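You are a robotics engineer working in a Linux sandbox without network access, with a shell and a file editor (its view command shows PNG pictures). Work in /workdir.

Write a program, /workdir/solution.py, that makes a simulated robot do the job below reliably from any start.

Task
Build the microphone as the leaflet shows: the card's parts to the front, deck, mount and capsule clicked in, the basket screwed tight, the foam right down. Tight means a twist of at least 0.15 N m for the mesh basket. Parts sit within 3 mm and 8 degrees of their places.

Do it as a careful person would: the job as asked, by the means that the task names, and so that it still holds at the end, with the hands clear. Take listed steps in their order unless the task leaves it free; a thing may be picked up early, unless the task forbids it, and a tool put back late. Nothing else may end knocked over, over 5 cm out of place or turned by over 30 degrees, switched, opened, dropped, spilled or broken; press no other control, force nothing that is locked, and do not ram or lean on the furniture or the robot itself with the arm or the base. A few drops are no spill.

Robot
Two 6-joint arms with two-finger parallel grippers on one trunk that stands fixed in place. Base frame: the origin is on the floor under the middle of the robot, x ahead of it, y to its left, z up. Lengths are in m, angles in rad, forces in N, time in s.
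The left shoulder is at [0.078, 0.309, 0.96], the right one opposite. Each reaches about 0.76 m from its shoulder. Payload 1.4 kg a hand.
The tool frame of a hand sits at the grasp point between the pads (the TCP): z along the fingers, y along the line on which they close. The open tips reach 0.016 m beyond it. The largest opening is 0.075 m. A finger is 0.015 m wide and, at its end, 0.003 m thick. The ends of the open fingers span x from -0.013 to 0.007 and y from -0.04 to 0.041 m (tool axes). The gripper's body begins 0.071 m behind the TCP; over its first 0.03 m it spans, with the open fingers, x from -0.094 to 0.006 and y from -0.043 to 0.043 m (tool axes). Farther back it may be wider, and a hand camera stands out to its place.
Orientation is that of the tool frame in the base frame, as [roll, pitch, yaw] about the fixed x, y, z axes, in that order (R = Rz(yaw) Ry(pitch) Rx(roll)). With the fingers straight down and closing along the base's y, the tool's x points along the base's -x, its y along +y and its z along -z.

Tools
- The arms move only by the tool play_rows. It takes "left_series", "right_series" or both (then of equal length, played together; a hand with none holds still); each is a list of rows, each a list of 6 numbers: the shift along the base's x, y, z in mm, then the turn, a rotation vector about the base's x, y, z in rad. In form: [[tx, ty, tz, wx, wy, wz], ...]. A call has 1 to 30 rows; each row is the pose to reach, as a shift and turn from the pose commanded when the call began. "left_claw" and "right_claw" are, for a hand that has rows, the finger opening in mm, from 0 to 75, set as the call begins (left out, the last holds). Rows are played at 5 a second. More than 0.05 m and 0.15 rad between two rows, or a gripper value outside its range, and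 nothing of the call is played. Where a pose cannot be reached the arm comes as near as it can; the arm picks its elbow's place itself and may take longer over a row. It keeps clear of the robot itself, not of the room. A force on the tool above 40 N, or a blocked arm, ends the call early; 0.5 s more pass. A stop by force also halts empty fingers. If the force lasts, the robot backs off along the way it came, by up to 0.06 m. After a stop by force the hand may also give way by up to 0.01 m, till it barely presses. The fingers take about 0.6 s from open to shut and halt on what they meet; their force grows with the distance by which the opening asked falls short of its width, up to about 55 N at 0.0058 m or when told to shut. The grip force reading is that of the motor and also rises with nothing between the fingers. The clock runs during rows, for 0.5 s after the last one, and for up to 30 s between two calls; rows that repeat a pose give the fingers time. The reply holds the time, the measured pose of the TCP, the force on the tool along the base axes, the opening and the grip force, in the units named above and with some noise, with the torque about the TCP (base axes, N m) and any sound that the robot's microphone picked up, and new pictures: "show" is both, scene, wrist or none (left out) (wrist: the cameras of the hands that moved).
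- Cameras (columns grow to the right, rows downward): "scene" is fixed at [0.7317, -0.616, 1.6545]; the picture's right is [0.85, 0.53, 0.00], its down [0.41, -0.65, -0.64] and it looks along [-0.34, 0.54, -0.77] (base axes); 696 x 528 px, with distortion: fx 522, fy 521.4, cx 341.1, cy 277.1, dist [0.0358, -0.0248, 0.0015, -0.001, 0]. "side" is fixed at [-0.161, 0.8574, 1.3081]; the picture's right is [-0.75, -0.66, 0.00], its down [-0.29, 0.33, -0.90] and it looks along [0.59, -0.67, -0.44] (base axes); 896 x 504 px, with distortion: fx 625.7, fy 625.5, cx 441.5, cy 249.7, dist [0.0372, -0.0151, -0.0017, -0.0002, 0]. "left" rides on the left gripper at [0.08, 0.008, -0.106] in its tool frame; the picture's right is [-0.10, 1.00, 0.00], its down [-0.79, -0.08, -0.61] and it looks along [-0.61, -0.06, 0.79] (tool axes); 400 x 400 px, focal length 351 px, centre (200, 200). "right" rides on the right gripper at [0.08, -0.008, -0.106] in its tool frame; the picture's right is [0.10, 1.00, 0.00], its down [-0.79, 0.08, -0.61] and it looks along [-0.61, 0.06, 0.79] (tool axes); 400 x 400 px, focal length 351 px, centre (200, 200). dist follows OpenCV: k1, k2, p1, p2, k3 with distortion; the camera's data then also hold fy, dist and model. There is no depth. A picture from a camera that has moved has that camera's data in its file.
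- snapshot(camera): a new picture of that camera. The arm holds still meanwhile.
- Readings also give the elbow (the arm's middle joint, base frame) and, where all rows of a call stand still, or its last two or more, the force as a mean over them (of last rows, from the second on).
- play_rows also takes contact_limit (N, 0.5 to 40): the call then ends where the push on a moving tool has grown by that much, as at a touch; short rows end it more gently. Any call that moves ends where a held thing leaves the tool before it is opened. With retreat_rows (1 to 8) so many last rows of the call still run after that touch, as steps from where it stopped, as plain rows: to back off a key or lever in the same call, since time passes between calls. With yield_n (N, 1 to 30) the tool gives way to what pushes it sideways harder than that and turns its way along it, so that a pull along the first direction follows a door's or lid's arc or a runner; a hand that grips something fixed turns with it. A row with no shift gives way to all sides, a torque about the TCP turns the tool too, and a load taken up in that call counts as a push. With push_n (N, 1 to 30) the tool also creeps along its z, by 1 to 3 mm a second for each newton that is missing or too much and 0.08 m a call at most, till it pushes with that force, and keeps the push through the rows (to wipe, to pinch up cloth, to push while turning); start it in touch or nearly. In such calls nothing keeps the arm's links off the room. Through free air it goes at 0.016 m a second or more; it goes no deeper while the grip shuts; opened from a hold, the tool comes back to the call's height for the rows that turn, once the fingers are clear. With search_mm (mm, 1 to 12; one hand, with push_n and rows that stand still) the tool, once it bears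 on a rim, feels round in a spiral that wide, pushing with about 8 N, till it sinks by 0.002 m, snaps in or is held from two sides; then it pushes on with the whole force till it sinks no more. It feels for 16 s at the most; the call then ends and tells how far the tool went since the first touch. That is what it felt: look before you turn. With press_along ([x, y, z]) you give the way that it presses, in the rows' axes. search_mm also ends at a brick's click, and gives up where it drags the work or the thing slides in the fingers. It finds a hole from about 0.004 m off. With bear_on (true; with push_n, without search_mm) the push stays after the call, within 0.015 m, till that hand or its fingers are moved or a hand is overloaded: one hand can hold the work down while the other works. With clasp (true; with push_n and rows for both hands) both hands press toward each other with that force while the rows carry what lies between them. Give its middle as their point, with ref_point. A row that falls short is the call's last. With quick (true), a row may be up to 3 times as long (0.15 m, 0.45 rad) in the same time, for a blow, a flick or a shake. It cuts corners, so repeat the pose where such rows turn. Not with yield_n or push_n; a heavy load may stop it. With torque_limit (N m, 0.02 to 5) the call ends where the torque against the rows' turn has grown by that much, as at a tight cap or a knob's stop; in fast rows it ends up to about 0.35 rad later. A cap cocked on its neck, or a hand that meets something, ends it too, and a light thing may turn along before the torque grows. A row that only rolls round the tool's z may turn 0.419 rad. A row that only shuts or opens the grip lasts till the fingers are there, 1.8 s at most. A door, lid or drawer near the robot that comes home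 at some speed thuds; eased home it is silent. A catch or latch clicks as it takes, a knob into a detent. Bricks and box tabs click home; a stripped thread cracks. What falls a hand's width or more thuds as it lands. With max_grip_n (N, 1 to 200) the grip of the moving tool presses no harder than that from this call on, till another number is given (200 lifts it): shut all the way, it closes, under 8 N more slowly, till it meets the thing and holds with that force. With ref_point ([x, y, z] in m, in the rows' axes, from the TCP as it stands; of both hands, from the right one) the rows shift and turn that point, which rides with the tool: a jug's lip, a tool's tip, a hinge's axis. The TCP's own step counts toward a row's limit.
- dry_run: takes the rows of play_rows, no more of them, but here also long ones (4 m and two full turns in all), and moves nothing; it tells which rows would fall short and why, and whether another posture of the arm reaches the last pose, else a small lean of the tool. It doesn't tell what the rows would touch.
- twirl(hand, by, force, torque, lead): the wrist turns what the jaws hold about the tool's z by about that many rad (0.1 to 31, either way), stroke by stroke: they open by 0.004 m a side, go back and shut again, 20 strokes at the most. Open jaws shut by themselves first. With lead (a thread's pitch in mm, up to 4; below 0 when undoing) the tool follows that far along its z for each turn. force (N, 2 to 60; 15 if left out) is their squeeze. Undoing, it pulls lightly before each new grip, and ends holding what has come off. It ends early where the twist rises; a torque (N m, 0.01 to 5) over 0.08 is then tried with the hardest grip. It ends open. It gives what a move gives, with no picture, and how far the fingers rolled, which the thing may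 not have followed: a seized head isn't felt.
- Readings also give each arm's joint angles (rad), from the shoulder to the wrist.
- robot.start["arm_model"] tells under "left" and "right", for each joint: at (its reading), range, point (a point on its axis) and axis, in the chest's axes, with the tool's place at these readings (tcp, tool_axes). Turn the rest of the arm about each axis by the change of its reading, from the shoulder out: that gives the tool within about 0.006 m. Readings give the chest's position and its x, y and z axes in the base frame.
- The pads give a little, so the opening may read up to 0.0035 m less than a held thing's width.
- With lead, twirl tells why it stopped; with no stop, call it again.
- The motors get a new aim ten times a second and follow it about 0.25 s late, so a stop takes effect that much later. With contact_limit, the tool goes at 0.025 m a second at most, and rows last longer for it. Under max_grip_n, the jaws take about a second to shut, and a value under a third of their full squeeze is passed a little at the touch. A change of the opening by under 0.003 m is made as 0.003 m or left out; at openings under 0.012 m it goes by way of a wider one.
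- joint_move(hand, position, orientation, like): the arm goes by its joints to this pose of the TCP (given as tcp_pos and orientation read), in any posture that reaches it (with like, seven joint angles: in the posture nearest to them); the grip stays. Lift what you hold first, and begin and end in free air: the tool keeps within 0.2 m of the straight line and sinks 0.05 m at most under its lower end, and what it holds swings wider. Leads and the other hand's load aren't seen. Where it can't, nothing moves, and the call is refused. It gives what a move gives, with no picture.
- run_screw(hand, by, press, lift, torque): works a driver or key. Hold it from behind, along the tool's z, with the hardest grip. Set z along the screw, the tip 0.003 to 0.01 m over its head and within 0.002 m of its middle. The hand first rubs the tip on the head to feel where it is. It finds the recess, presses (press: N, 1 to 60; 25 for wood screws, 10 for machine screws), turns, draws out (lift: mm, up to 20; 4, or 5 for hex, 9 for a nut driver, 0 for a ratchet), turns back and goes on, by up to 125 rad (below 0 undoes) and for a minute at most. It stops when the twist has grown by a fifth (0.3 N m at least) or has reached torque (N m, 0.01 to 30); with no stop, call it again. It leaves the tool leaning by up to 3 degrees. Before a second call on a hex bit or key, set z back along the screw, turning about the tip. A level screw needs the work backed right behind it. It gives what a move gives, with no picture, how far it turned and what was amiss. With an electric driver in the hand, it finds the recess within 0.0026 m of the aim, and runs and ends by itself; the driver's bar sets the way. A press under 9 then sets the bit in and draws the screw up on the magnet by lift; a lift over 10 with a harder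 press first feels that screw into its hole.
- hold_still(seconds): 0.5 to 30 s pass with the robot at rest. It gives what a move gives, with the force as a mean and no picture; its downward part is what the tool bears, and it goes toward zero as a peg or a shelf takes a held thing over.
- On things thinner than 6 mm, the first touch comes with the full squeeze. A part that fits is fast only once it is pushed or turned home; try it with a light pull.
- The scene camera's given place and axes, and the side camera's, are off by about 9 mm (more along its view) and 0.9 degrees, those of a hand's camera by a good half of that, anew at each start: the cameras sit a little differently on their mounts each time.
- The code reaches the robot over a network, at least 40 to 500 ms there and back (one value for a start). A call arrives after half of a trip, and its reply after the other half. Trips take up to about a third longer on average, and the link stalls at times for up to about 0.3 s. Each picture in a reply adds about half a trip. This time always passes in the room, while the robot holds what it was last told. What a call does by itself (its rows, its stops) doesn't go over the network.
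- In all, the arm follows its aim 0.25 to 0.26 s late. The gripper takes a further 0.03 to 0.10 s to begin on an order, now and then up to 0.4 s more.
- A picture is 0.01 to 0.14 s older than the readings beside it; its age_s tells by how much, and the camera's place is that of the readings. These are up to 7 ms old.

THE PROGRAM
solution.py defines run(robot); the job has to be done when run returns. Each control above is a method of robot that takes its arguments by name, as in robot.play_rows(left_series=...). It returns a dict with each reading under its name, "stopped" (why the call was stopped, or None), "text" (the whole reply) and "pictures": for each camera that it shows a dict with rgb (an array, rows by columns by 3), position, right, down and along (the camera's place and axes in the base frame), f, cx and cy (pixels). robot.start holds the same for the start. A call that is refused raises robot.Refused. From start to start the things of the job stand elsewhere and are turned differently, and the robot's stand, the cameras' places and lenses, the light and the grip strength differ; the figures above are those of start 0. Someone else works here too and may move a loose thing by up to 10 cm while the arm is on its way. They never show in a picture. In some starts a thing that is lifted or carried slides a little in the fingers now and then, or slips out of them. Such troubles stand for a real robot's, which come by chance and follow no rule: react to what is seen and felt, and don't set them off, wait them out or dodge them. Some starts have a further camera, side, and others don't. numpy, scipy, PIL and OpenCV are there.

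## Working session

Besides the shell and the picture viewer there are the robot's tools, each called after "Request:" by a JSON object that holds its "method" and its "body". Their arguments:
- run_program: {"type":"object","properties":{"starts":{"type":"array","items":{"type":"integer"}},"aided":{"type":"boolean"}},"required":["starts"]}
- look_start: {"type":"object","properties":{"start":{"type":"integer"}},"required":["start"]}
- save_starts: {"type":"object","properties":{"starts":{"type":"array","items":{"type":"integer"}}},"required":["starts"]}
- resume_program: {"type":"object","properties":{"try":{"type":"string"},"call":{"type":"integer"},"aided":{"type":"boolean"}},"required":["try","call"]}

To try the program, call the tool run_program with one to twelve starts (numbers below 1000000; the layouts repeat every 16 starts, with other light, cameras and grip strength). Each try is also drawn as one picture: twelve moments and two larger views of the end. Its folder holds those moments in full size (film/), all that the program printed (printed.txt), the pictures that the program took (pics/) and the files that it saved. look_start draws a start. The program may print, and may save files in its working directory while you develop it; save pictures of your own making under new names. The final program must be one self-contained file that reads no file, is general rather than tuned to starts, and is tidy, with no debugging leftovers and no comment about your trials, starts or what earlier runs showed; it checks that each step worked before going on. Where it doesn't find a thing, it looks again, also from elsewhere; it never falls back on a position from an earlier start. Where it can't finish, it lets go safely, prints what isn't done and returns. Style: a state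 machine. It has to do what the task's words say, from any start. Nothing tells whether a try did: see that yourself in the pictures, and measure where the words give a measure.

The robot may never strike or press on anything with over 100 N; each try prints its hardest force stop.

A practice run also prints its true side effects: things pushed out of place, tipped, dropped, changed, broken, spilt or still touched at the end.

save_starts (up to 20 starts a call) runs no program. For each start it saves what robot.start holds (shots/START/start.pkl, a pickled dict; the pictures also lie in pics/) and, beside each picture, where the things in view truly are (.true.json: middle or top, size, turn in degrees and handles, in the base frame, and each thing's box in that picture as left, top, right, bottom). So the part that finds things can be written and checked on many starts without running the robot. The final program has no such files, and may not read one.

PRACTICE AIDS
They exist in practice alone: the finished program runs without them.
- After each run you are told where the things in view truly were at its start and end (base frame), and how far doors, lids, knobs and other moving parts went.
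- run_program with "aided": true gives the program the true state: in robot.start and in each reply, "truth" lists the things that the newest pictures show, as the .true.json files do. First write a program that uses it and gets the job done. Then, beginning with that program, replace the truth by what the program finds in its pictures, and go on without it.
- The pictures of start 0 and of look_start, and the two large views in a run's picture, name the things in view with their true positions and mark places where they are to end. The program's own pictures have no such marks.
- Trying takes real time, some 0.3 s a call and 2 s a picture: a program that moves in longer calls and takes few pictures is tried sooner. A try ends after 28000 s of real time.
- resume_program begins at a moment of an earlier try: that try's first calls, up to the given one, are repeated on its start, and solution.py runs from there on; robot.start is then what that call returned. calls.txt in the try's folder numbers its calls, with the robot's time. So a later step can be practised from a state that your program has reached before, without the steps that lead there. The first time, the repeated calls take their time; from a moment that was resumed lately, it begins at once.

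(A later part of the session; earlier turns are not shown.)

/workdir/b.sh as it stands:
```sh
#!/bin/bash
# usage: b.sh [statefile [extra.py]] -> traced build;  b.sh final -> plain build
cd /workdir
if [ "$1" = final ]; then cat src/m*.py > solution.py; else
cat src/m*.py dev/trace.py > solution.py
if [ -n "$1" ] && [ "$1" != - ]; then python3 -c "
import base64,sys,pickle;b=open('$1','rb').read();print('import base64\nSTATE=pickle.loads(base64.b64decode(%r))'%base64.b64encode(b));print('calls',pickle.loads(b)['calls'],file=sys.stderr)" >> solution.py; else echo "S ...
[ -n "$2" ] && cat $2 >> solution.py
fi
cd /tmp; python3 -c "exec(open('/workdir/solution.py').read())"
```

```bash
cd /workdir && cat src/m8*.py src/m9*.py
```

```text
# ----------------------------------------------------------------------------- the bench

UNSEEN_ROOM = [TABLE_TOP, box_between((0.29, -1, 0), (1.2, 1, 0.9)),
               box_between((0.38, 0.15, 0), (1.2, 1, 1.03)), box_between((0.38, -1, 0), (1.2, -0.4, 1.03))]
BOARD_HULL = [brick(100, 280, (-50, 0)), brick(6.6, 21, (0, 24.5)).moved(frame(RACK_PLACE)),
              brick(9, 12, (0, 11.6)).moved(frame(HOLDER_PLACE))]
LEAFLET_HULL = [brick((-8, 4), 213, (-3, 310)).moved(frame((-0.0965, 0, 0), about(Y, 0.52))), brick((-40, 88), 128, (0, 210))]
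IN_HAND = np.array([0.003, 0.0005, 0.003, 0.03, 0.08, 0.03])
IN_PLACE = np.array([0.0003, 0.0003, 0.0004, 0.004, 0.004, 0.01])
SEATING = np.array([0.0007, 0.0007, 0.004, 0.03, 0.03, 0.03])
FOOT_SLIDE = np.array([0.002, 0.002, 0.0002, 0.002, 0.002, 0.03])
FROM_AFAR, FROM_NEAR = (14, 7, 4, 2.5), (7, 4, 2.5)


class Match(NamedTuple):
    """How well the pictures bear out a thing's edges and its colours, from 0 to 1, and how many edge points show."""
    edges: float
    points: int
    colours: float

    @property
    def quality(self):
        return self.edges ** 0.5 * self.colours ** 0.25

    def merit(self):
        return self.edges ** 2 * np.sqrt(self.colours * self.points)


def colour_agreement(views, things):
    """For each thing, how well the pixels that should show it suit its materials."""
    pixels = COARSE_PIXELS[1::2, 1::2].reshape(-1, 2)
    sums, counts = np.zeros((2, len(things)))
    for view in views:
        _, thing, material, _ = cast(view.rays(pixels), scene_in(view, things))
        hit = thing >= 0
        sums += np.bincount(thing[hit], view.likeness(material[hit], pixels[hit, None], True)[:, 0], len(things))
        counts += np.bincount(thing[hit], minlength=len(things))
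    return sums / np.maximum(counts, 1)


class Bench:
    """What is known about the things on the bench, kept up to date from the hands' cameras."""

    def __init__(self, rig):
        self.rig = rig
        self.tint = {hand: MAT_COLOUR for hand in HANDS}
        self.board = self.leaflet = None
        self.furniture = UNSEEN_ROOM
        self.parts = kit()
        self.foot = self.parts[0]
        self.built = [self.foot]
        self.lost = []

    def holder(self, part):
        return next((arm for arm in self.rig.arms.values() if arm.held is part), None)

    def standing(self, without=()):
        """The parts whose places are known and that no hand holds."""
        return [p for p in self.parts if p.pose is not None and p not in without and not self.holder(p)]

    def beneath(self, part):
        """The built parts other than this one."""
        return [other for other in self.built if other is not part]

    def open_clips(self, part):
        """How many of the clips from the foot up to this part have not caught."""
        return sum(bool(other.click) for other in self.parts[:self.parts.index(part) + 1]) - self.rig.clips()

    def microphone(self):
        """All that is built, as one part in the foot's frame."""
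        whole = copy.copy(self.foot)
        whole.shape = Shape(*(Solid(MATERIALS[solid.material], transform(inverse(whole.pose) @ part.pose, solid.corners))
                              for part in self.built for solid in part.shape.solids))
        return whole

    def place(self, part, pose):
        """Note a part's pose; the foot takes along what is built on it."""
        for other in self.built[1:] if part is self.foot else ():
            other.pose = rigid(pose @ inverse(part.pose) @ other.pose)
        part.pose = pose

    def lose(self, part):
        if part not in self.lost:
            self.lost.append(part)

    def blocks(self, without=()):
        """All that is in the way, with room for the lost parts wherever they may have got to."""
        blocks = [block.moved(part.pose) for part in self.standing(without) for block in part.hull]
        for part in (part for part in self.lost if part not in without):
            top = max(p.pose[2, 3] + 2 * p.shape.radius for p in self.built) if part is self.foot else MAT + 0.08
            blocks.append(box_between((*(part.pose[:2, 3] - 0.13), TABLE), (*(part.pose[:2, 3] + 0.13), top)))
        return self.furniture + blocks

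    @staticmethod
    def load(arm):
        return arm.held.balls(arm.grip) if arm.held else None

    def body(self, arm, q=None):
        """Balls that cover an arm with what it holds."""
        balls = [finger_balls(arm.opening)[::4], finger_balls(WIDE_OPEN)[::3], hand_balls(arm)]
        balls += [self.load(arm)] * bool(arm.held)
        return placed_balls(arm, arm.joints() if q is None else q, np.vstack(balls))

    def space(self, arm, without=()):
        return Space(arm, self.blocks(without), self.body(self.rig.other(arm)), load=self.load(arm))

    def fixtures(self):
        things = [fixed(self.board, BOARD), fixed(self.board @ frame(RACK_PLACE), RACK),
                  fixed(self.board @ frame(HOLDER_PLACE), HOLDER)]
        return things if self.leaflet is None else [*things, fixed(self.leaflet, LEAFLET)]

    def finder(self, views, wanted, others=()):
        """A finder for the wanted parts among all that is known."""
        known = self.standing(wanted)
        shelves = [BOARD_HULL[0].moved(self.board)] + [p.hull[0].moved(p.pose) for p in known if p is self.foot]
        return Finder(views, [*self.fixtures(), *others, *(fixed(part.pose, part.shape) for part in known)], shelves)

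    def views(self, *arms):
        """New views from these arms, and the stances of both."""
        pictures = self.rig.photograph(*arms)
        stances = {arm: Stance(arm) for arm in self.rig.arms.values()}
        return [View(stances[arm], pictures[arm.hand], self.tint[arm.hand]) for arm in arms], stances

    def calibrate(self, views):
        """Find the mat, and from it the arms' errors and the cameras' tints. Returns the fit and how well it matched."""
        board = loose(find_board(views), BOARD, [0.04, 0.04, 0, 0, 0, 0.08])
        unknowns = [u for view in views for u in view.stance.unknowns] + board.unknowns
        sights = [(view, [board, *view.fingers], []) for view in views]
        pixels = np.transpose(grid(np.arange(4, 400, 8), np.arange(4, LOWEST_ROW, 8)))
        for stages in ((120, 70), (40, 25, 25)):
            Fit([(view, [board], []) for view in views], unknowns, stages)
            for hand in HANDS:
                own = [(view, things) for view, things, _ in sights if view.stance.arm.hand == hand]
                mat = np.vstack([view.rgb[pixels[:, 1], pixels[:, 0]][cast(view.rays(pixels), scene_in(view, things))[2] == 1]
                                 for view, things in own])
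                self.tint[hand] = np.median(mat, 0) if len(mat) > 100 else MAT_COLOUR
                for view, _ in own:
                    view.balance(self.tint[hand])
        fit = Fit(sights, unknowns, (14, 14, 9, 6, 4, 3, 2.5))
        self.board = rigid(board.pose())
        return fit, min(np.median([fit.agreement(board, view)[0] for view in views if view.stance.arm.hand == hand])
                        for hand in HANDS)

    def steady(self, views):
        """Correct the places of these views by the mat."""
        board, *fixtures = self.fixtures()
        Fit([(view, [board, *view.fingers], fixtures) for view in views],
            [u for view in views for u in view.stance.unknowns], FROM_NEAR)
        return views

    def placings(self, stances, spreads):
        """Every part as a thing to fit: in a hand, on the foot, or at rest; spreads gives their freedom."""
        foot_shift = Unknown(spreads.get(self.foot, FOOT_SLIDE))
        things = {}
        for part in self.parts:
            arm = self.holder(part)
            if arm:
                things[part] = stances[arm].carrying(lambda x, grip=arm.grip: small_motion(x) @ grip,
                                                     [Unknown(spreads.get(part, IN_HAND))], part.shape)
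            elif part.pose is not None:
                spread = np.zeros(6) if part is self.foot else spreads.get(part, IN_PLACE)
                own = loose(part.pose, part.shape, spread, pivot=part.shape.centre)
                things[part] = own if part not in self.built else Placed(
                    lambda x, y, place=own.place, foot=self.foot.pose: nudged(foot, x) @ inverse(foot) @ place(y),
                    [foot_shift, *own.unknowns], part.shape)
        return things

    def _match(self, views, stances, parts, spreads, stages):
        """Fit these parts to the views. Returns their matches, the fit, and all parts as fitted things."""
        things = self.placings(stances, spreads)
        board, *fixtures = self.fixtures()
        matched, looking = [things[part] for part in parts], [view.stance for view in views]
        hiding = fixtures + [thing for part, thing in things.items() if part not in parts]
        hiding += [finger for stance in stances.values() if stance not in looking for finger in stance.fingers()]
        traced = [*matched, board, *(finger for view in views for finger in view.fingers)]
        fit = Fit([(view, traced, hiding) for view in views], [u for thing in looking + matched for u in thing.unknowns], stages)
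        colours = colour_agreement(views, traced + hiding)
        return {part: Match(*fit.agreement(thing), colour) for part, thing, colour in zip(parts, matched, colours)}, fit, things

    def _suppose(self, part, pose, stances):
        arm = self.holder(part)
        if arm:
            arm.grip = rigid(inverse(stances[arm].pose()) @ pose)
        else:
            part.pose = rigid(pose)

    def examine(self, arms, parts, spreads=None, stages=FROM_AFAR, trials=()):
        """Look from these arms and correct the poses of these parts. Returns how well each one matched.

        trials are further poses in which the first part may be.
        """
        views, stances = self.views(*arms)
        outcomes = [self._match(views, stances, parts, spreads or {}, stages)]
        if len(trials):
            finder = self.finder(views, parts[:1], [finger for stance in stances.values() for finger in stance.fingers()])
            for pose in finder.likeliest(parts[0], trials):
                self._suppose(parts[0], pose, stances)
                outcomes.append(self._match(views, stances, parts, spreads or {}, stages))
        merits = [matches[parts[0]].merit() for matches, _, _ in outcomes]
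        matches, fit, things = outcomes[np.argmax([1.1 * merits[0], *merits[1:]])]
        fit.apply()
        for arm in arms:
            arm.trim = small_motion(stances[arm].unknowns[1].value)
        for part, thing in things.items():
            self._suppose(part, thing.pose(), stances)
        return matches


# ----------------------------------------------------------------------------- choosing holds

LOOKING_OPENING, SPARE_OPENING, RELEASE_OPENING = 0.018, 0.007, 0.008
STANDOFF, LIFT, HOVER = 0.05, 0.04, 0.012
STROKE_STEP, STROKE_OPENING, TAMPING_OPENING = 0.1, 0.014, 0.008
MOST_GIVE = 0.115


def backed_off(tools, distance):
    """Tool poses drawn away from a part, half upward and half backward."""
    return shifted(tools, unit(Z - tools[..., :3, 2]) * distance)


def lean(tools):
    """How far the fingers point away from straight down."""
    return np.arccos(np.clip(-tools[..., 2, 2], -1, 1))


class Transfer(NamedTuple):
    """An arm, a hold on a part, and where the part goes with it: to a goal on the mat, or else home.

    The hold is given for the part after one of its turns. With through it can press the part right in.
    """
    cost: float
    arm: Arm
    hold: np.ndarray
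    width: float
    goal: np.ndarray = None
    turn: np.ndarray = np.eye(4)
    through: bool = False


def cheapest(moves):
    return min((move for move in moves if np.isfinite(move.cost)), key=lambda move: move.cost, default=None)


class Chooser:
    """Finds the arm and the hold for a part's next move; a part in a hand keeps both."""

    def __init__(self, bench, part):
        self.bench, self.part, self.blocks = bench, part, bench.blocks([part])
        self.holder = bench.holder(part)
        self.arms, self.holds = list(bench.rig.arms.values()), part.holds
        if self.holder:
            self.arms = [self.holder]
            self.holds = Holds(inverse(self.holder.grip)[None], np.array([self.holder.opening]), np.zeros(1))

    def _rate(self, arm, stages, wanted):
        """What it costs to pass through the stages, each a table of tool poses by hold with the fingers' play."""
        solved = [arm.solve(tools) for tools, _ in stages]
        room = np.min([room for _, room in solved], 0)
        usable = wanted & (room > (0.02 if self.holder else 0.08))
        gap = np.full(room.shape, 0.02)
        for (q, _), (_, play) in zip(solved, stages):
            for width in np.unique(self.holds.widths):
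                rows = usable & (self.holds.widths == width)
                if rows.any():
                    space = Space(arm, self.blocks, opening=min(width + play, WIDE_OPEN))
                    gap[rows] = np.minimum(gap[rows], space.clearance(q[rows]))
            usable &= gap > (-0.003 if self.holder else 0.0008)
        return np.where(usable, 0.12 / np.maximum(room, 0.08) + 0.002 / (np.maximum(gap, -0.0015) + 0.002), np.inf)

    def _give(self, arm, tools, force):
        """How far the arm gives under a force along the part's axis, as a share of what the robot puts up with."""
        if not force:
            return np.zeros(tools.shape[:-2])
        return force * compliance(arm.solve(tools)[0], inverse(self.holds.poses)[:, :3, 3]) / MOST_GIVE

    def resting(self, arm, poses, wanted=True):
        """Costs of taking the part up from these poses, or of putting it down there, by pose and hold."""
        tools = poses[:, None] @ self.holds.poses
        stages = [(tools, SPARE_OPENING), (backed_off(tools, 0.012), SPARE_OPENING),
                  (backed_off(tools, 0.028), SPARE_OPENING), (backed_off(tools, STANDOFF), LOOKING_OPENING),
                  (shifted(tools, Z * LIFT), 0)]
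        give = self._give(arm, tools, 1.15 * self.part.weight)
        return self._rate(arm, stages, wanted & (give < 1)) + self.holds.penalties + 0.5 * (1 + tools[..., 2, 2]) + 2 * give ** 2

    def taking(self, arm):
        return np.zeros(1) if self.holder else self.resting(arm, self.part.pose[None])[0]

    def homing(self, arm, turns, wanted=True):
        """Costs of bringing the part to its home, by turn and hold, and which of them can press it right in."""
        part = self.part
        tools = (part.home() @ turns)[:, None] @ self.holds.poses
        upright = wanted & ((turns[:, None] @ self.holds.poses)[..., 2, 3] > part.shape.centre[2] - 0.014)
        give, costs = self._give(arm, tools, part.click), []
        for rise, allowed in ((0, upright & (lean(tools) < (0.55 if part.click else 0.75))), (part.engaged, upright)):
            low = shifted(tools, Z * rise)
            stages = [(low, 0), (low, RELEASE_OPENING), (backed_off(low, 0.04), RELEASE_OPENING),
                      (shifted(tools, Z * (part.mouths[0] + HOVER)), 0)]
            costs.append(self._rate(arm, stages, allowed) + 1.5 * np.minimum(lean(tools), 0.8) ** 2)
        through = np.isfinite(costs[0])
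        return np.where(through, costs[0] + 1.5 * give ** 2, costs[1] + 5), through

    def straight_home(self, turns=None):
        turns, moves = self.part.turns if turns is None else turns, []
        for arm in self.arms:
            taking = self.taking(arm)
            costs, through = self.homing(arm, turns, np.isfinite(taking))
            turn, hold = np.unravel_index((costs + taking).argmin(), costs.shape)
            moves.append(Transfer(costs[turn, hold] + taking[hold], arm, turns[turn] @ self.holds.poses[hold],
                                  self.holds.widths[hold], None, turns[turn], through[turn, hold]))
        return cheapest(moves)

    def to_one_of(self, poses, costs):
        """The cheapest way to put the part down in one of these poses, which have costs of their own."""
        moves = []
        for arm in self.arms if len(poses) else ():
            taking = self.taking(arm)
            total = self.resting(arm, poses, np.isfinite(taking) & np.isfinite(costs)[:, None]) + taking + costs[:, None]
            goal, hold = np.unravel_index(total.argmin(), total.shape)
            moves.append(Transfer(total[goal, hold], arm, self.holds.poses[hold], self.holds.widths[hold], poses[goal]))
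        return cheapest(moves)

    def room_at(self, poses):
        """How far the part would stay from the things round it, in each of these poses on the mat."""
        raised = np.maximum(transform(poses, self.part.skin), [-1, -1, MAT + 0.004])
        return np.min([block.distance(raised).min(-1) for block in self.blocks if block.top() > MAT + 0.003], 0)

    def spots(self):
        """The part's ways of lying, each at a few places on the mat that are well apart and have room for it."""
        x, y = grid(np.linspace(-0.06, 0.06, 5), np.linspace(-0.24, 0.24, 25))
        places = frame(transform(self.bench.board, np.c_[x, y, 0 * x]))
        chosen = []
        for attitude in attitudes(self.part, self.part.rests):
            options = places @ attitude
            corners = transform(inverse(self.bench.board) @ options, self.part.skin)
            merit = np.minimum(self.room_at(options), 0.04) - 0.1 * norm(places[:, :2, 3] - (0.35, 0))
            merit[(self.room_at(options) < 0.012) | (np.abs(corners[..., :2]) > MAT_HALF).any((1, 2))] = -np.inf
            for _ in range(8):
                if np.isfinite(merit.max()):
                    chosen.append(options[merit.argmax()])
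                    merit[norm(options[:, :3, 3] - chosen[-1][:3, 3]) < 0.05] = -np.inf
        return np.reshape(chosen, (-1, 4, 4))

    def by_way_of_the_mat(self):
        """A move to a pose on the mat from which the part can go straight home, or else to a roomier one."""
        part, poses = self.part, self.spots()
        if not part.round:
            poses = (poses[:, None] @ part.turns).reshape(-1, 4, 4)
        onward = 30 + 10 * norm(poses[:, :2, 3] - (0.35, 0))
        for arm in self.arms if len(poses) else ():
            homing = self.homing(arm, part.turns)[0].min(0)
            onward = np.minimum(onward, (self.resting(arm, poses, np.isfinite(homing)) + homing).min(1))
        return self.to_one_of(poses, onward + 2.0 * (poses[:, 2, 2] > 0.9) * (part.shape is MOUNT))

    def putting_down(self):
        """A move of the held part to a near place on the mat."""
        poses = (self.spots()[:, None] @ self.part.turns).reshape(-1, 4, 4)
        return self.to_one_of(poses, 5 * norm(poses[:, :3, 3] - self.holder.pose()[:3, 3]))

    def next_move(self):
        return self.straight_home() or self.by_way_of_the_mat()

    def tamping(self):
        """The arm and the tool pose that have the fingertips' front edges on the middle of the part's top."""
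        part, options = self.part, []
        azimuth, tilt = grid(ALL_ROUND if part.round else ACROSS_WIDTH, np.radians(np.arange(15, 61, 5)))
        top = part.shape.corners[:, 2].max()
        tools = part.pose @ hold_poses(azimuth, tilt, TIP_HALF * np.cos(tilt), top + TIP_HALF * np.sin(tilt))
        for arm in self.arms:
            q, room = arm.solve(shifted(tools, Z * np.array([0.03, 0, -part.rise()])[:, None, None]))
            gaps = Space(arm, self.blocks, opening=TAMPING_OPENING).clearance(q.reshape(-1, 6)).reshape(room.shape)
            costs = np.where((room.min(0) > 0.05) & (gaps.min(0) > 0.001), tilt + 0.05 / room.min(0), np.inf)
            options.append((costs.min(), arm, tools[costs.argmin()]))
        cost, arm, tool = min(options, key=lambda option: option[0])
        if np.isinf(cost):
            raise Trouble(f"no hand can push the {part.name}")
        return arm, tool

    def screwing_stroke(self):
        """The arm and the tool poses, relative to the part's place, for the longest clockwise stroke round it."""
        place, best = self.part.pose[:3, 3], (0.5, None, None)
        for arm, tilt in itertools.product(self.arms, np.radians(np.arange(15, 46, 5))):
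            azimuths = heading(place - SHOULDER[arm.hand]) + np.arange(12, -13, -1) * STROKE_STEP
            tilts = np.full(len(azimuths), tilt)
            holds = hold_poses(azimuths, tilts, 0.013 * np.tan(tilts - 0.2), 0.027)
            q, room = arm.solve(shifted(holds, place))
            gaps = Space(arm, self.blocks, opening=self.holds.widths[0] + STROKE_OPENING).clearance(q)
            calm = np.abs(np.gradient(q[:, 1:4], axis=0)).max(1) < 0.65 * STROKE_STEP
            runs = itertools.groupby(range(len(q)), (calm & (room > 0.18) & (gaps > 0.01)).__getitem__)
            run = max((list(run) for usable, run in runs if usable), key=len, default=[])
            if len(run) > 3:
                best = max(best, (len(run) * STROKE_STEP - 1.3 * tilt + 1.2, arm, holds[run]), key=lambda option: option[0])
        return best[1:]

    def _awkwardness(self, poses):
        """How badly the foot would stand in these poses, for the arms' reach and for room."""
        far = norm(poses[..., None, :2, 3] - np.array([SHOULDER[hand][:2] for hand in HANDS]))
        return 25 * far.max(-1) + 10 * far.min(-1) + 25 * np.maximum(0.03 - self.room_at(poses), 0)

    def _rehearse(self, foot_pose):
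        """How many parts would have no way home, with the foot in this pose."""
        parts, stuck = self.bench.parts, 0
        poses = [part.pose for part in parts]
        self.part.pose = foot_pose
        for part in parts[1:]:
            move = Chooser(self.bench, part).next_move()
            stuck += 1 if move is None else 0.3 * (move.cost > 30)
            part.pose = part.home()
        for part, pose in zip(parts, poses):
            part.pose = pose
        return stuck

    def building_site(self):
        """The pose of the foot at which the arms work best: near them, and turned to suit the way the card lies."""
        yaw = -np.pi / 2 if self.bench.parts[1].pose[2, 2] > 0.9 else np.pi / 2
        x, y = grid(np.linspace(-0.035, 0.035, 6), np.linspace(-0.1, 0.1, 15))
        poses = self.bench.board @ frame(np.c_[x, y, 0 * x], about(Z, yaw))
        poses = poses[self.room_at(poses) > 0.009]
        poses = np.vstack([poses, frame(self.part.pose[None, :3, 3], self.bench.board[:3, :3] @ about(Z, yaw))])
        tried = []
        for pose in distinct(poses[np.argsort(self._awkwardness(poses))], self.part.turns, ORIGIN, 0.025, 1, 5):
            tried.append((self._rehearse(pose), pose))
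            if not tried[-1][0]:
                break
        return min(tried, key=lambda option: option[0])[1]

    def toward(self, site):
        """A move of the foot that brings it nearer to a pose; None if it is near enough or no move helps."""
        def remoteness(poses):
            return 40 * norm(poses[..., :2, 3] - site[:2, 3]) + 4 * np.abs(heading((inverse(site) @ poses)[..., :2, 0]))

        x, y, yaw = grid((-0.02, 0, 0.02), (-0.03, 0, 0.03), np.radians(np.arange(-120, 121, 15)))
        poses = nudged(site, np.c_[x, y, 0 * x, 0 * x, 0 * x, yaw])
        gains = remoteness(self.part.pose) - remoteness(poses)
        roomy = (self.room_at(poses) > 0.009) | ((x == 0) & (y == 0))
        on_board = (np.abs(transform(inverse(self.bench.board), poses[:, :3, 3])[:, 0]) < 0.045) | ((x == 0) & (y == 0))
        return self.to_one_of(poses, np.where((gains > 0.8) & roomy & on_board, -gains, np.inf))
```

```bash
cd /workdir && cat dev/trace.py && ./b.sh && ls runs | tail -5
```

```text
import pickle, time, traceback, sys
np.set_printoptions(precision=1, suppress=True, linewidth=190)
LOG = []; BASE = [0]; TRUE = {}; JOB = [None]; DRAW = [True]
_out = open('trace.txt', 'w')
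class Stop(Exception): pass
def tr(*a): print(BASE[0] + len(LOG), *a, file=_out, flush=True)
NAMES={'foot':'microphone foot','card':'circuit card','tube':'body tube','deck':'capsule deck','mount':'capsule mount','capsule':'microphone capsule','basket':'mesh basket','foam':'foam hood'}
def truth(r):
    t = r.get('truth') or []
    t = t['things'] if isinstance(t, dict) else t
    return {x['name']: x for x in t}
_call = Rig.call
def _logged(self, control, **arguments):
    r = _call(self, control, **arguments)
    LOG.append(dict(name=control, args=arguments, reply=r))
    if r['stopped']: tr('STOP', r['stopped'])
    if 'out of reach' in r['text']: tr('OUT', r['text'][r['text'].find('out of reach'):][:160].split('\n')[0])
    if r.get('heard'): tr('HEARD', r['heard'])
    for n, t in truth(r).items():
        if n in TRUE and norm(np.array(t['centre']) - TRUE[n]['centre']) > .002 and not (JOB[0] and JOB[0].to_do and NAMES[JOB[0].part.name] == n and (JOB[0].bench.holder(JOB[0].part) or JOB[0].part.is_guided())):
            tr('MOVED', n, (np.array(t['centre']) - TRUE[n]['centre']) * 1e3)
        TRUE[n] = t
    return r
Rig.call = _logged
def true_rel(rig, part):
    T = truth(rig.reply); n = NAMES[part.name]
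    if n not in T or NAMES['foot'] not in TRUE: return ''
    a, b = T[n], TRUE[NAMES['foot']]
    return f"TRUE xy{(np.array(a['centre']) - b['centre'])[:2] * 1e3} z{a['foot_top_z'][0] * 1e3 - 769:.0f} yaw{wrapped(a['yaw'] - b['yaw'], 360):.0f} tilt{a['tilt']:.0f}"
_Fit = Fit.__init__; LAST = [None]
def _fit(self, sights, *a): self.sights = sights; _Fit(self, sights, *a)
_apply = Fit.apply
def _applied(self): _apply(self); LAST[0] = self, self.sights
Fit.apply = _applied
Fit.__init__ = _fit
def draw_last(name):
    fit, sights = LAST[0]; ims = []
    for view, _, _ in sights:
        im = cv2.resize((255 * (view.rgb[..., ::-1] / 255.) ** .7).astype(np.uint8), None, fx=2, fy=2, interpolation=cv2.INTER_CUBIC)
        for t in fit.traces:
            if t.view is view:
                loc = transform(inverse(view.camera.pose()) @ t.thing.pose(), t.points); ok = t.support(loc, 1.).max(1) > .12
                for p, o in zip(view.project(loc), ok): cv2.circle(im, tuple(np.round(((p + .5) * 2 - .5) * 4).astype(int).tolist()), 3, (0, 255, 0) if o else (255, 0, 255), -1, cv2.LINE_AA, 2)
        ims.append(cv2.rotate(im[:640], cv2.ROTATE_180))
    cv2.imwrite(name, np.hstack(ims), [1, 90])
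_examine = Bench.examine
def _drawn(self, arms, parts, spreads=None, stages=FROM_AFAR, trials=()):
    p = parts[0]; arm = self.holder(p); before = arm.grip if arm else p.pose
    r = _examine(self, arms, parts, spreads, stages, trials)
    if DRAW[0]: draw_last(f'ex{BASE[0] + len(LOG):04d}.jpg')
    d = difference(arm.grip if arm else p.pose, before) * [1e3, 1e3, 1e3, 57.3, 57.3, 57.3]; s = ''
    if p.base and p.base in self.built:
        pose = arm.pose() @ arm.grip if arm else p.pose; L = inverse(p.home()) @ p.likest(pose, p.home())
        if norm(L[:2, 3]) < .02: s = f'off{L[:3, 3] * 1e3}{rotation_vector(L[:3, :3]) * 57.3} ' + true_rel(self.rig, p)
    tr('  ex', 'T' * bool(len(trials)), p.name, ' '.join(f'{a * 100:.0f}/{c * 100:.0f}/{n}' for a, n, c in r.values()), f'd{d}', s)
    return r
Bench.examine = _drawn
def wrap(cls, name, show):
    f = getattr(cls, name)
    def g(self, *a, **k):
        r = f(self, *a, **k); s = show(self, r, *a, **k)
        if s: tr(s)
        return r
    setattr(cls, name, g)
def _found(self, r, part, *a):
    t = TRUE.get(NAMES[part.name]); c = transform(r.pose, part.shape.centre)
    return f'  find {part.name} agr{r.agreement:.2f} odds{r.odds / max(r.size, 1):.2f} n{r.size:.0f} at{c * 1e3} up{r.pose[:3, 2] * 10}' + (f" err{(c - t['centre']) * 1e3}" if t else '')
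wrap(Finder, 'find', _found)
wrap(Finder, 'find_leaflet', lambda s, r, b: f'  leaflet {r.agreement:.2f} {r.pose[:3, 3] * 1e3}')
wrap(Evidence, 'darkness', lambda s, r, m, p: f'  marks {r}' if len(r) == 2 else '')
wrap(Bench, 'calibrate', lambda s, r, v: f'  calibrate {r[1]:.2f} {s.board[:3, 3] * 1e3}')
wrap(Fitter, 'press', lambda s, r, arm, f: f'    press {f:.0f} h{s.height(arm) * 1e3:.1f}')
wrap(Fitter, 'sink', lambda s, r, arm, f: f'    sink {f * 1e3:.0f} h{s.height(arm) * 1e3:.1f}')
wrap(Fitter, 'lower', lambda s, r, arm, f: f'    lower {f * 1e3:.0f} h{s.height(arm) * 1e3:.1f}')
wrap(Fitter, 'stroke', lambda s, r, arm, axis, length, tw: f'    stroke {r[0]:.1f} {r[1]} ' + ' '.join(f'{t * 1e3:.0f}' for t in tw[-int(r[0] / .2 + 1.5):]))
wrap(Hands, 'take', lambda s, r, part, m: f'  taken w{m.arm.opening * 1e3:.1f}/{m.width * 1e3:.1f} dev{difference(inverse(m.arm.grip), m.hold)[:3] * 1e3}')
wrap(Job, 'after', lambda s, r, st, t: f'TROUBLE {t}')
def _chosen(s, r):
    m = s.move
    if r is State.TAKE: return f'  move {m.arm.hand} cost{m.cost:.1f} w{m.width * 1e3:.0f} lean{np.degrees(lean(m.hold)):.0f} through={m.through} goal={None if m.goal is None else (m.goal[:3, 3] * 1e3, m.goal[:3, 2] * 10)}'
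wrap(Job, 'choose', _chosen)
def snapshot_of(job, state):
    b = job.bench; P = b.parts; ix = lambda L: [P.index(p) for p in L]
    plain = lambda o, skip: {k: v for k, v in o.__dict__.items() if k not in skip}
    return dict(calls=BASE[0] + len(LOG), state=state, tint=b.tint, board=b.board, leaflet=b.leaflet, furniture=[(x.pose, x.half, x.round) for x in b.furniture], poses=[p.pose for p in P],
                pen=[p.holds.penalties for p in P], built=ix(b.built), lost=ix(b.lost), to_do=ix(job.to_do), sounds=job.rig.sounds, job=plain(job, ('robot', 'rig', 'bench', 'hands', 'scout', 'fitter', 'to_do', 'move', 'arms') + STATES),
                move=job.move and tuple(job.move._replace(arm=job.move.arm.hand)), true=TRUE, random=job.scout.random,
                arms={h: dict(plain(a, ('errors', 'held')), E=a.errors.__dict__, H=P.index(a.held) if a.held else None) for h, a in job.rig.arms.items()})
STATES = tuple(s.value for s in State)
def restore(job, s):
    b = job.bench; P = b.parts; A = job.rig.arms; BASE[0] = s['calls']; TRUE.update(s['true']); job.scout.random = s['random']
    b.tint, b.board, b.leaflet = s['tint'], s['board'], s['leaflet']; b.furniture = [Block(*x) for x in s['furniture']]
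    b.built, b.lost, job.to_do = ([P[i] for i in s[k]] for k in ('built', 'lost', 'to_do')); job.rig.sounds = s['sounds']; job.__dict__.update(s['job'])
    for p, T, pen in zip(P, s['poses'], s['pen']):
        p.pose = T
        if len(pen) == len(p.holds.penalties): p.holds.penalties[:] = pen
    job.move = s['move'] and Transfer(*s['move'])._replace(arm=A[s['move'][1]])
    for h, a in A.items():
        d = dict(s['arms'][h]); a.errors.__dict__.update(d.pop('E')); k = d.pop('H'); a.held = None if k is None else P[k]; a.__dict__.update(d)
    return State(s['state'])
def _state(name):
    f = getattr(Job, name)
    def g(self):
        tr(name.upper(), self.part.name if self.to_do else '', f"t{self.rig.reply['clock']:.0f}")
        if DRAW[0] and name not in ('next_part', 'survey'): pickle.dump(snapshot_of(self, name), open(f'c{BASE[0] + len(LOG):04d}_{name}.state', 'wb'))
        return f(self)
    setattr(Job, name, g)
for _n in STATES: _state(_n)
_arm_init = Arm.__init__
def _init(self, hand, reply):
    _arm_init(self, hand, reply if hand in (reply.get('pictures') or {}) else dict(reply, pictures={hand: dict(position=ORIGIN, right=X, down=Y, along=Z)}))
Arm.__init__ = _init
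def run(robot):
    job = JOB[0] = Job(robot); TRUE.update(truth(robot.start))
    try:
        job.run(*([restore(job, STATE)] if STATE else []))
    except Stop:
        pass
    except Exception:
        tr(traceback.format_exc()); print('CRASH', traceback.format_exc()[-150:])
    finally:
        if DRAW[0]: pickle.dump(dict(start=robot.start, log=LOG, base=BASE[0]), open('log.pkl', 'wb'))
025_start11
026_start11
027_start11
028_start11
029_start11
```

Request:
{"method": "run_program", "body": {"starts": [2,3,4,8], "aided": true}}

```text
start 2: the program ran to its end; ended at 518 s after 172 calls; force stops 0; side effects: none; picture: runs/030_start2/film.png
truly, at the start (base frame, m): microphone foot middle [0.479, 0.009, 0.833], turned 154.0 degrees; circuit card middle [0.399, 0.129, 0.802], turned -90.0 degrees; body tube middle [0.54, 0.362, 0.786], turned -1.0 degrees; foam hood middle [0.487, -0.21, 0.801], turned 17.0 degrees; capsule deck middle [0.49, 0.218, 0.78], turned -90.0 degrees; capsule mount middle [0.405, 0.219, 0.783], turned -90.0 degrees; microphone capsule middle [0.419, -0.163, 0.774], turned -123.0 degrees; mesh basket middle [0.493, -0.137, 0.804], turned -90.0 degrees; microphone leaflet middle [0.465, 0.574, 0.893], turned -94.0 degrees; disc writer verify button middle [0.63, -0.403, 0.802], slid to -0.0 (shut 0.0, open 0.002); disc writer write button middle [0.63, -0.287, 0.802], slid to -0.0 (shut 0.0, open 0.002); drum sampler erase button middle [0.635, -0.575, 0.807], slid to -0.0 (shut 0.0, open 0.002); drum sampler play button middle [0.665, -0.575, 0.807], slid to -0.0 (shut 0.0, open 0.002)
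truly, at the end (base frame, m): microphone foot middle [0.412, -0.004, 0.833], turned -90.0 degrees; circuit card middle [0.406, -0.003, 0.856], turned -90.0 degrees; body tube middle [0.54, 0.362, 0.786], turned -1.0 degrees; foam hood middle [0.487, -0.21, 0.801], turned 17.0 degrees; capsule deck middle [0.49, 0.218, 0.78], turned -90.0 degrees; capsule mount middle [0.405, 0.219, 0.783], turned -90.0 degrees; microphone capsule middle [0.419, -0.163, 0.774], turned -123.0 degrees; mesh basket middle [0.445, -0.091, 0.804], turned -90.0 degrees; microphone leaflet middle [0.465, 0.574, 0.893], turned -94.0 degrees; disc writer verify button middle [0.63, -0.403, 0.802], slid to -0.0 (shut 0.0, open 0.002); cable tester test button middle [0.642, 0.345, 0.807], slid to -0.0 (shut 0.0, open 0.002); disc writer write button middle [0.63, -0.287, 0.802], slid to -0.0 (shut 0.0, open 0.002)
truly, parts that move: disc writer verify button slides from 0 (shut) to 2 (open) mm: -0 at the start, -0 to -0 on the way, -0 at the end; disc writer write button slides from 0 (shut) to 2 (open) mm: -0 at the start, -0 to -0 on the way, -0 at the end; drum sampler erase button slides from 0 (shut) to 2 (open) mm: -0 at the start, -0 to -0 on the way, -0 at the end; drum sampler play button slides from 0 (shut) to 2 (open) mm: -0 at the start, -0 to -0 on the way, -0 at the end; cassette deck play button slides from 0 (shut) to 2 (open) mm: -0 at the start, -0 to -0 on the way, -0 at the end; cassette deck rewind button slides from 0 (shut) to 2 (open) mm: -0 at the start, -0 to -0 on the way, -0 at the end; cassette deck forward button slides from 0 (shut) to 2 (open) mm: -0 at the start, -0 to -0 on the way, -0 at the end; cassette deck stop button slides from 0 (shut) to 2 (open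) mm: -0 at the start, -0 to -0 on the way, -0 at the end
push_home: the card is not where it was expected
take: there is no free route
take: there is no free route
take: there is no free route
take: there is no free route
take: there is no free route
take: there is no free route
take: there is no free route
Not done: tube, deck, mount, capsule, basket, foam

start 3: the program ran to its end; ended at 1161 s after 478 calls; force stops 0; side effects: none; picture: runs/030_start3/film.png
truly, at the start (base frame, m): microphone foot middle [0.376, -0.025, 0.833], turned 149.0 degrees; circuit card middle [0.348, 0.095, 0.802], turned -89.0 degrees; body tube middle [0.491, -0.006, 0.809], turned 98.0 degrees; foam hood middle [0.383, -0.31, 0.801], turned -147.0 degrees; capsule deck middle [0.437, 0.187, 0.78], turned -89.0 degrees; capsule mount middle [0.337, 0.198, 0.774], turned 3.0 degrees; microphone capsule middle [0.33, -0.177, 0.774], turned 137.0 degrees; mesh basket middle [0.451, -0.168, 0.804], turned -89.0 degrees; microphone kit board middle [0.402, -0.034, 0.779], turned -89.0 degrees; cassette deck dub button middle [0.595, -0.075, 0.826], slid to -0.0 (shut 0.0, open 0.002); cassette deck input knob middle [0.61, -0.145, 0.831], turned to 162.0 degrees (shut 0.0, open 270.0); cassette deck stop button middle [0.595, -0.035, 0.826], slid to -0.0 (shut 0.0, open 0.002); disc writer write button middle [0.58, -0.287, 0.802], slid to -0.0 (shut 0.0, open 0.002); cassette deck forward button middle [0.595, 0.005, 0.826], slid to -0.0 (shut 0.0, open 0.002); cassette deck rewind button middle [0.595, 0.085, 0.826], slid to -0.0 (shut 0.0, open 0.002); cassette deck play button middle [0.595, 0.045, 0.826], slid to -0.0 (shut 0.0, open 0.002)
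truly, at the end (base frame, m): microphone foot middle [0.365, -0.006, 0.833], turned -90.0 degrees; circuit card middle [0.359, -0.006, 0.856], turned -90.0 degrees; body tube middle [0.365, -0.007, 0.857], turned 115.0 degrees; foam hood middle [0.384, -0.31, 0.801], turned -147.0 degrees; capsule deck middle [0.365, -0.006, 0.902], turned -90.0 degrees; capsule mount middle [0.365, -0.006, 0.916], turned 89.0 degrees; microphone capsule middle [0.331, -0.177, 0.774], turned 137.0 degrees; mesh basket middle [0.455, -0.166, 0.804], turned -88.0 degrees; microphone leaflet middle [0.429, 0.55, 0.893], turned -89.0 degrees; disc writer verify button middle [0.58, -0.403, 0.802], slid to -0.0 (shut 0.0, open 0.002); disc writer write button middle [0.58, -0.287, 0.802], slid to -0.0 (shut 0.0, open 0.002); drum sampler erase button middle [0.585, -0.575, 0.807], slid to -0.0 (shut 0.0, open 0.002); microphone kit board middle [0.403, -0.033, 0.779], turned -89.0 degrees
truly, parts that move: cassette deck dub button slides from 0 (shut) to 2 (open) mm: -0 at the start, -0 to -0 on the way, -0 at the end; cassette deck input knob turns from 0 (shut) to 270 (open) degrees: 162 at the start, 162 to 162 on the way, 162 at the end; cassette deck stop button slides from 0 (shut) to 2 (open) mm: -0 at the start, -0 to -0 on the way, -0 at the end; disc writer write button slides from 0 (shut) to 2 (open) mm: -0 at the start, -0 to -0 on the way, -0 at the end; cassette deck forward button slides from 0 (shut) to 2 (open) mm: -0 at the start, -0 to -0 on the way, -0 at the end; cassette deck rewind button slides from 0 (shut) to 2 (open) mm: -0 at the start, -0 to -0 on the way, -0 at the end; cassette deck play button slides from 0 (shut) to 2 (open) mm: -0 at the start, -0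 to -0 on the way, -0 at the end; disc writer verify button slides from 0 (shut) to 2 (open) mm: -0 at the start, -0 to -0 on the way, -0 at the end
take: the capsule is not where it was expected
take: the capsule is not where it was expected
take: the capsule is not where it was expected
take: the capsule is not where it was expected
take: the capsule is not where it was expected
locate: a move ended early (out of reach)
take: the capsule is not where it was expected
Not done: capsule, basket, foam

start 4: the program ran to its end; ended at 1295 s after 540 calls; force stops 0; side effects: none; picture: runs/030_start4/film.png
truly, at the start (base frame, m): microphone foot middle [0.388, -0.217, 0.833], turned 170.0 degrees; circuit card middle [0.352, -0.055, 0.802], turned -90.0 degrees; body tube middle [0.391, 0.142, 0.8], turned 70.0 degrees; foam hood middle [0.326, -0.394, 0.801], turned -76.0 degrees; capsule deck middle [0.444, 0.035, 0.78], turned -90.0 degrees; capsule mount middle [0.359, 0.035, 0.783], turned -90.0 degrees; microphone capsule middle [0.362, -0.349, 0.774], turned -178.0 degrees; mesh basket middle [0.446, -0.321, 0.804], turned -90.0 degrees; microphone kit board middle [0.402, -0.185, 0.779], turned -90.0 degrees; cassette deck dub button middle [0.595, -0.225, 0.826], slid to -0.0 (shut 0.0, open 0.002); cassette deck input knob middle [0.61, -0.295, 0.831], turned to 162.0 degrees (shut 0.0, open 270.0); cassette deck stop button middle [0.595, -0.185, 0.826], slid to -0.0 (shut 0.0, open 0.002); cassette deck forward button middle [0.595, -0.145, 0.826], slid to -0.0 (shut 0.0, open 0.002); disc writer write button middle [0.58, -0.437, 0.802], slid to -0.0 (shut 0.0, open 0.002); cassette deck play button middle [0.595,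 -0.105, 0.826], slid to -0.0 (shut 0.0, open 0.002); cassette deck power switch middle [0.609, 0.01, 0.835], turned to 0.0 degrees (shut 0.0, open 50.0)
truly, at the end (base frame, m): microphone foot middle [0.369, -0.156, 0.833], turned -90.0 degrees; circuit card middle [0.363, -0.156, 0.856], turned -90.0 degrees; body tube middle [0.368, -0.156, 0.857], turned 90.0 degrees; foam hood middle [0.326, -0.394, 0.801], turned -76.0 degrees; capsule deck middle [0.368, -0.157, 0.902], turned -90.0 degrees; capsule mount middle [0.368, -0.157, 0.916], turned -88.0 degrees; microphone capsule middle [0.368, -0.157, 0.944], turned 92.0 degrees; mesh basket middle [0.368, -0.157, 0.945], turned -24.0 degrees; microphone leaflet middle [0.409, 0.441, 0.893], turned -89.0 degrees; microphone kit board middle [0.402, -0.185, 0.779], turned -90.0 degrees; disc writer write button middle [0.58, -0.437, 0.802], slid to -0.0 (shut 0.0, open 0.002); red test lead first plug middle [0.57, 0.366, 0.766], turned 180.0 degrees; cassette deck input knob middle [0.61, -0.295, 0.831], turned to 162.0 degrees (shut 0.0, open 270.0); cassette deck dub button middle [0.595, -0.225, 0.826], slid to -0.0 (shut 0.0, open 0.002); disc writer verify button middle [0.58, -0.553, 0.802], slid to -0.0 (shut 0.0, open 0.002); adapter drawer middle [0.482, 0.362, 0.638], slid to 0.0 (shut 0.0, open 0.336)
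truly, parts that move: cassette deck dub button slides from 0 (shut) to 2 (open) mm: -0 at the start, -0 to -0 on the way, -0 at the end; cassette deck input knob turns from 0 (shut) to 270 (open) degrees: 162 at the start, 162 to 162 on the way, 162 at the end; cassette deck stop button slides from 0 (shut) to 2 (open) mm: -0 at the start, -0 to -0 on the way, -0 at the end; cassette deck forward button slides from 0 (shut) to 2 (open) mm: -0 at the start, -0 to -0 on the way, -0 at the end; disc writer write button slides from 0 (shut) to 2 (open) mm: -0 at the start, -0 to -0 on the way, -0 at the end; cassette deck play button slides from 0 (shut) to 2 (open) mm: -0 at the start, -0 to -0 on the way, -0 at the end; cassette deck power switch turns from 0 (shut) to 50 (open) degrees: 0 at the start, 0 to 0 on the way, 0 at the end; cassette deck rewind button slides from 0 (shut) to 2 (open) mm: -0 at the start, -0 to -0 on the way, -0 at the end
push_home: the card is not where it was expected
Not done: basket, foam

start 8: the program ran to its end; ended at 665 s after 269 calls; force stops 0; side effects: none; picture: runs/030_start8/film.png
truly, at the start (base frame, m): microphone foot middle [0.408, -0.144, 0.833], turned -72.0 degrees; circuit card middle [0.402, 0.017, 0.774], turned -76.0 degrees; body tube middle [0.573, -0.081, 0.807], turned -89.0 degrees; foam hood middle [0.536, -0.515, 0.792], turned 112.0 degrees; capsule deck middle [0.5, 0.065, 0.78], turned -90.0 degrees; capsule mount middle [0.415, 0.065, 0.783], turned -90.0 degrees; microphone capsule middle [0.398, -0.31, 0.774], turned -120.0 degrees; mesh basket middle [0.505, -0.29, 0.804], turned -90.0 degrees; microphone leaflet middle [0.486, 0.381, 0.893], turned -89.0 degrees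; microphone kit board middle [0.46, -0.155, 0.779], turned -90.0 degrees; cassette deck dub button middle [0.645, -0.225, 0.826], slid to -0.0 (shut 0.0, open 0.002); cassette deck stop button middle [0.645, -0.185, 0.826], slid to -0.0 (shut 0.0, open 0.002); cassette deck forward button middle [0.645, -0.145, 0.826], slid to -0.0 (shut 0.0, open 0.002); cassette deck input knob middle [0.66, -0.295, 0.831], turned to 162.0 degrees (shut 0.0, open 270.0); cassette deck play button middle [0.645, -0.105, 0.826], slid to -0.0 (shut 0.0, open 0.002); red test lead first plug middle [0.62, 0.366, 0.766], turned 180.0 degrees
truly, at the end (base frame, m): microphone foot middle [0.409, -0.144, 0.833], turned 90.0 degrees; circuit card middle [0.402, 0.019, 0.78], turned -74.0 degrees; body tube middle [0.573, -0.081, 0.807], turned -90.0 degrees; foam hood middle [0.536, -0.515, 0.792], turned 112.0 degrees; capsule deck middle [0.501, 0.065, 0.78], turned -90.0 degrees; capsule mount middle [0.416, 0.065, 0.783], turned -90.0 degrees; microphone capsule middle [0.398, -0.31, 0.774], turned -120.0 degrees; mesh basket middle [0.505, -0.29, 0.804], turned -90.0 degrees; microphone leaflet middle [0.486, 0.381, 0.893], turned -89.0 degrees; microphone kit board middle [0.461, -0.155, 0.779], turned -90.0 degrees; disc writer write button middle [0.63, -0.437, 0.802], slid to -0.0 (shut 0.0, open 0.002); red test lead first plug middle [0.62, 0.366, 0.766], turned 180.0 degrees
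truly, parts that move: cassette deck dub button slides from 0 (shut) to 2 (open) mm: -0 at the start, -0 to -0 on the way, -0 at the end; cassette deck stop button slides from 0 (shut) to 2 (open) mm: -0 at the start, -0 to -0 on the way, -0 at the end; cassette deck forward button slides from 0 (shut) to 2 (open) mm: -0 at the start, -0 to -0 on the way, -0 at the end; cassette deck input knob turns from 0 (shut) to 270 (open) degrees: 162 at the start, 162 to 162 on the way, 162 at the end; cassette deck play button slides from 0 (shut) to 2 (open) mm: -0 at the start, -0 to -0 on the way, -0 at the end; adapter drawer slides from 0 (shut) to 336 (open) mm: 0 at the start, 0 to 0 on the way, 0 at the end; disc writer write button slides from 0 (shut) to 2 (open) mm: -0 at the start, -0 to -0 on the way, -0 at the end; cable tester test button slides from 0 (shut) to 2 (open) mm: -0 at the start, -0 to -0 on the way, -0 at the end
take: the card is not where it was expected
take: the card is not where it was expected
take: the card is not where it was expected
take: the card is not where it was expected
take: the card is not where it was expected
choose: no hand has a way to move the card
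choose: no hand has a way to move the card
Not done: card, tube, deck, mount, capsule, basket, foam
```

```bash
cd /workdir && df -h . | tail -1 && cut -c1-190 runs/030_start2/trace.txt | head -90
```

```text
/dev/vda        252G  3.0G   79G   4% /
0 SURVEY foot t0
32   calibrate 0.72 [439.   -0.9 769. ]
32   leaflet 0.71 [451.5 575.  760. ]
32   find foam agr0.74 odds1.91 n30778 at[ 479.  -209.2  800.5] up[-0.  0. 10.] err[-8.   0.8 -0.5]
32   find tube agr0.91 odds2.24 n5791 at[528.4 363.7 784.2] up[ 0.1 10.  -0. ] err[-11.6   1.7  -1.8]
32   find foot agr0.88 odds0.97 n62698 at[469.2   9.9 833.2] up[ 0. -0. 10.] err[-9.8  0.9  0.2]
32   find card agr0.67 odds1.23 n5463 at[387.8 129.  802.5] up[-0.1 -0.1 10. ] err[-11.2   0.    0.5]
32   find basket agr0.97 odds1.26 n24145 at[ 484.7 -135.9  803.9] up[ 0.  0. 10.] err[-8.3  1.1 -0.1]
32   find deck agr0.90 odds0.92 n5768 at[478.2 219.2 779.6] up[ 0. -0. 10.] err[-11.8   1.2  -0.4]
32   find capsule agr0.93 odds0.95 n7755 at[ 410.3 -162.4  773.7] up[-8.4  5.4 -0. ] err[-8.7  0.6 -0.3]
32   marks [50.1  0. ]
32   find mount agr0.90 odds0.99 n1026 at[393.1 219.1 783.6] up[-0. -0. 10.] err[-11.9   0.1   0.6]
32 LOCATE foot t90
32 CHOOSE foot t90
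32   move right cost-3.4 w37 lean20 through=False goal=(array([404. ,  -1.1, 769. ]), array([ 0., -0., 10.]))
32 TAKE foot t90
35   ex  foot 92/94/437 d[-0.2  0.1 -0.2 -0.   0.1  0.7] 
47   taken w36.7/36.8 dev[ 0.  -0.3  0.3]
48 SET_DOWN foot t146
55   ex  foot 93/95/474 d[ 0.5  0.3 -0.1 -0.1  0.1  1. ] 
55 CHOOSE foot t161
55   move left cost-2.3 w37 lean20 through=False goal=(array([404. ,  -1.1, 769. ]), array([ 0.,  0., 10.]))
55 TAKE foot t161
61   ex  foot 92/84/448 d[-0.  -0.4 -0.  -0.  -0.1 -1.6] 
67   taken w36.7/36.8 dev[-0.  -0.5 -0. ]
68 SET_DOWN foot t191
77   ex  foot 86/84/519 d[-0.7 -0.4 -0.1 -0.  -0.1 -1.6] 
77 CHOOSE foot t210
77 NEXT_PART foot t210
77 CHOOSE card t210
77   move left cost6.1 w2 lean30 through=False goal=None
77 TAKE card t210
80   ex  card 54/56/179 d[-0.6 -1.7 -0.1 -0.   0.1 -0.6] 
89   taken w1.4/2.4 dev[ 0.1 -0.   0.3]
90 INSERT card t235
94   ex  card 72/68/379 83/90/447 d[-1.   0.4 -3.8 -0.2 -0.5  0.7] off[-2.8 -1.1 90.3][ 0.1 -0.5 -1.2] TRUE xy[-8.  4.] z140 yaw-2 tilt1
99   ex  card 70/67/389 88/90/455 d[ 0.3  0.1 -0.9 -0.   0.2 -0.1] off[ 0.6  0.3 79.1][ 0.9 -0.4 -0.2] TRUE xy[-7.  0.] z128 yaw-1 tilt1
100     sink 68 h66.7
101     lower 57 h54.2
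102     press 3 h53.7
105 CHECK card t276
109   ex T card 51/70/166 77/86/474 d[  0.4  -0.5 -49.3  -0.8   0.4   0.2] off[-0.2 -1.9  4.5][-0.7 -0.3 -0.5] TRUE xy[-6.  1.] z54 yaw0 tilt0
109 PUSH_HOME card t288
112   ex  card 79/72/58 89/88/261 d[-0.4  1.7  0.3  2.2  0.1  0.5] off[-1.8 -0.7  4.8][-0.7  1.8  0.1] TRUE xy[-6.  1.] z54 yaw0 tilt0
120 TROUBLE the card is not where it was expected
120 RECOVER card t313
122 LOCATE card t316
133 MOVED mesh basket [-48.  46.   0.]
134   find card agr0.94 odds-0.19 n3336 at[397.7  -3.5 858. ] up[ 0.1 -0.  10. ] err[-8.3 -0.5  2. ]
152   find card agr0.73 odds0.46 n2864 at[397.2  -5.  858.6] up[-0.2  0.1 10. ] err[-8.8 -2.   2.6]
152 CHOOSE card t406
152 CHECK card t406
154   ex T card 53/66/168 79/86/507 d[ 0.4  1.8 -3.1  0.5  0.6 -0.7] off[-0.2  0.1 -0.6][ 0.3 -0.3  0.8] TRUE xy[-6.  1.] z54 yaw0 tilt0
154 NEXT_PART card t416
154 CHOOSE tube t416
154   move left cost6.9 w46 lean70 through=False goal=None
154 TAKE tube t416
157 TROUBLE there is no free route
157 RECOVER tube t427
159 LOCATE tube t440
159 CHOOSE tube t440
159   move left cost6.9 w46 lean70 through=False goal=None
159 TAKE tube t440
159 TROUBLE there is no free route
159 RECOVER tube t440
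161 LOCATE tube t453
161 CHOOSE tube t453
161   move left cost6.9 w46 lean70 through=False goal=None
161 TAKE tube t453
161 TROUBLE there is no free route
161 RECOVER tube t453
163 LOCATE tube t465
163 CHOOSE tube t465
163   move left cost6.9 w46 lean70 through=False goal=None
163 TAKE tube t465
163 TROUBLE there is no free route
163 RECOVER tube t465
165 LOCATE tube t478
165 CHOOSE tube t478
165   move left cost6.9 w46 lean70 through=False goal=None
165 TAKE tube t478
165 TROUBLE there is no free route
165 RECOVER tube t478
167 LOCATE tube t491
167 CHOOSE tube t491
167   move left cost6.9 w46 lean70 through=False goal=None
167 TAKE tube t491
167 TROUBLE there is no free route
167 RECOVER tube t491
169 LOCATE tube t504
```

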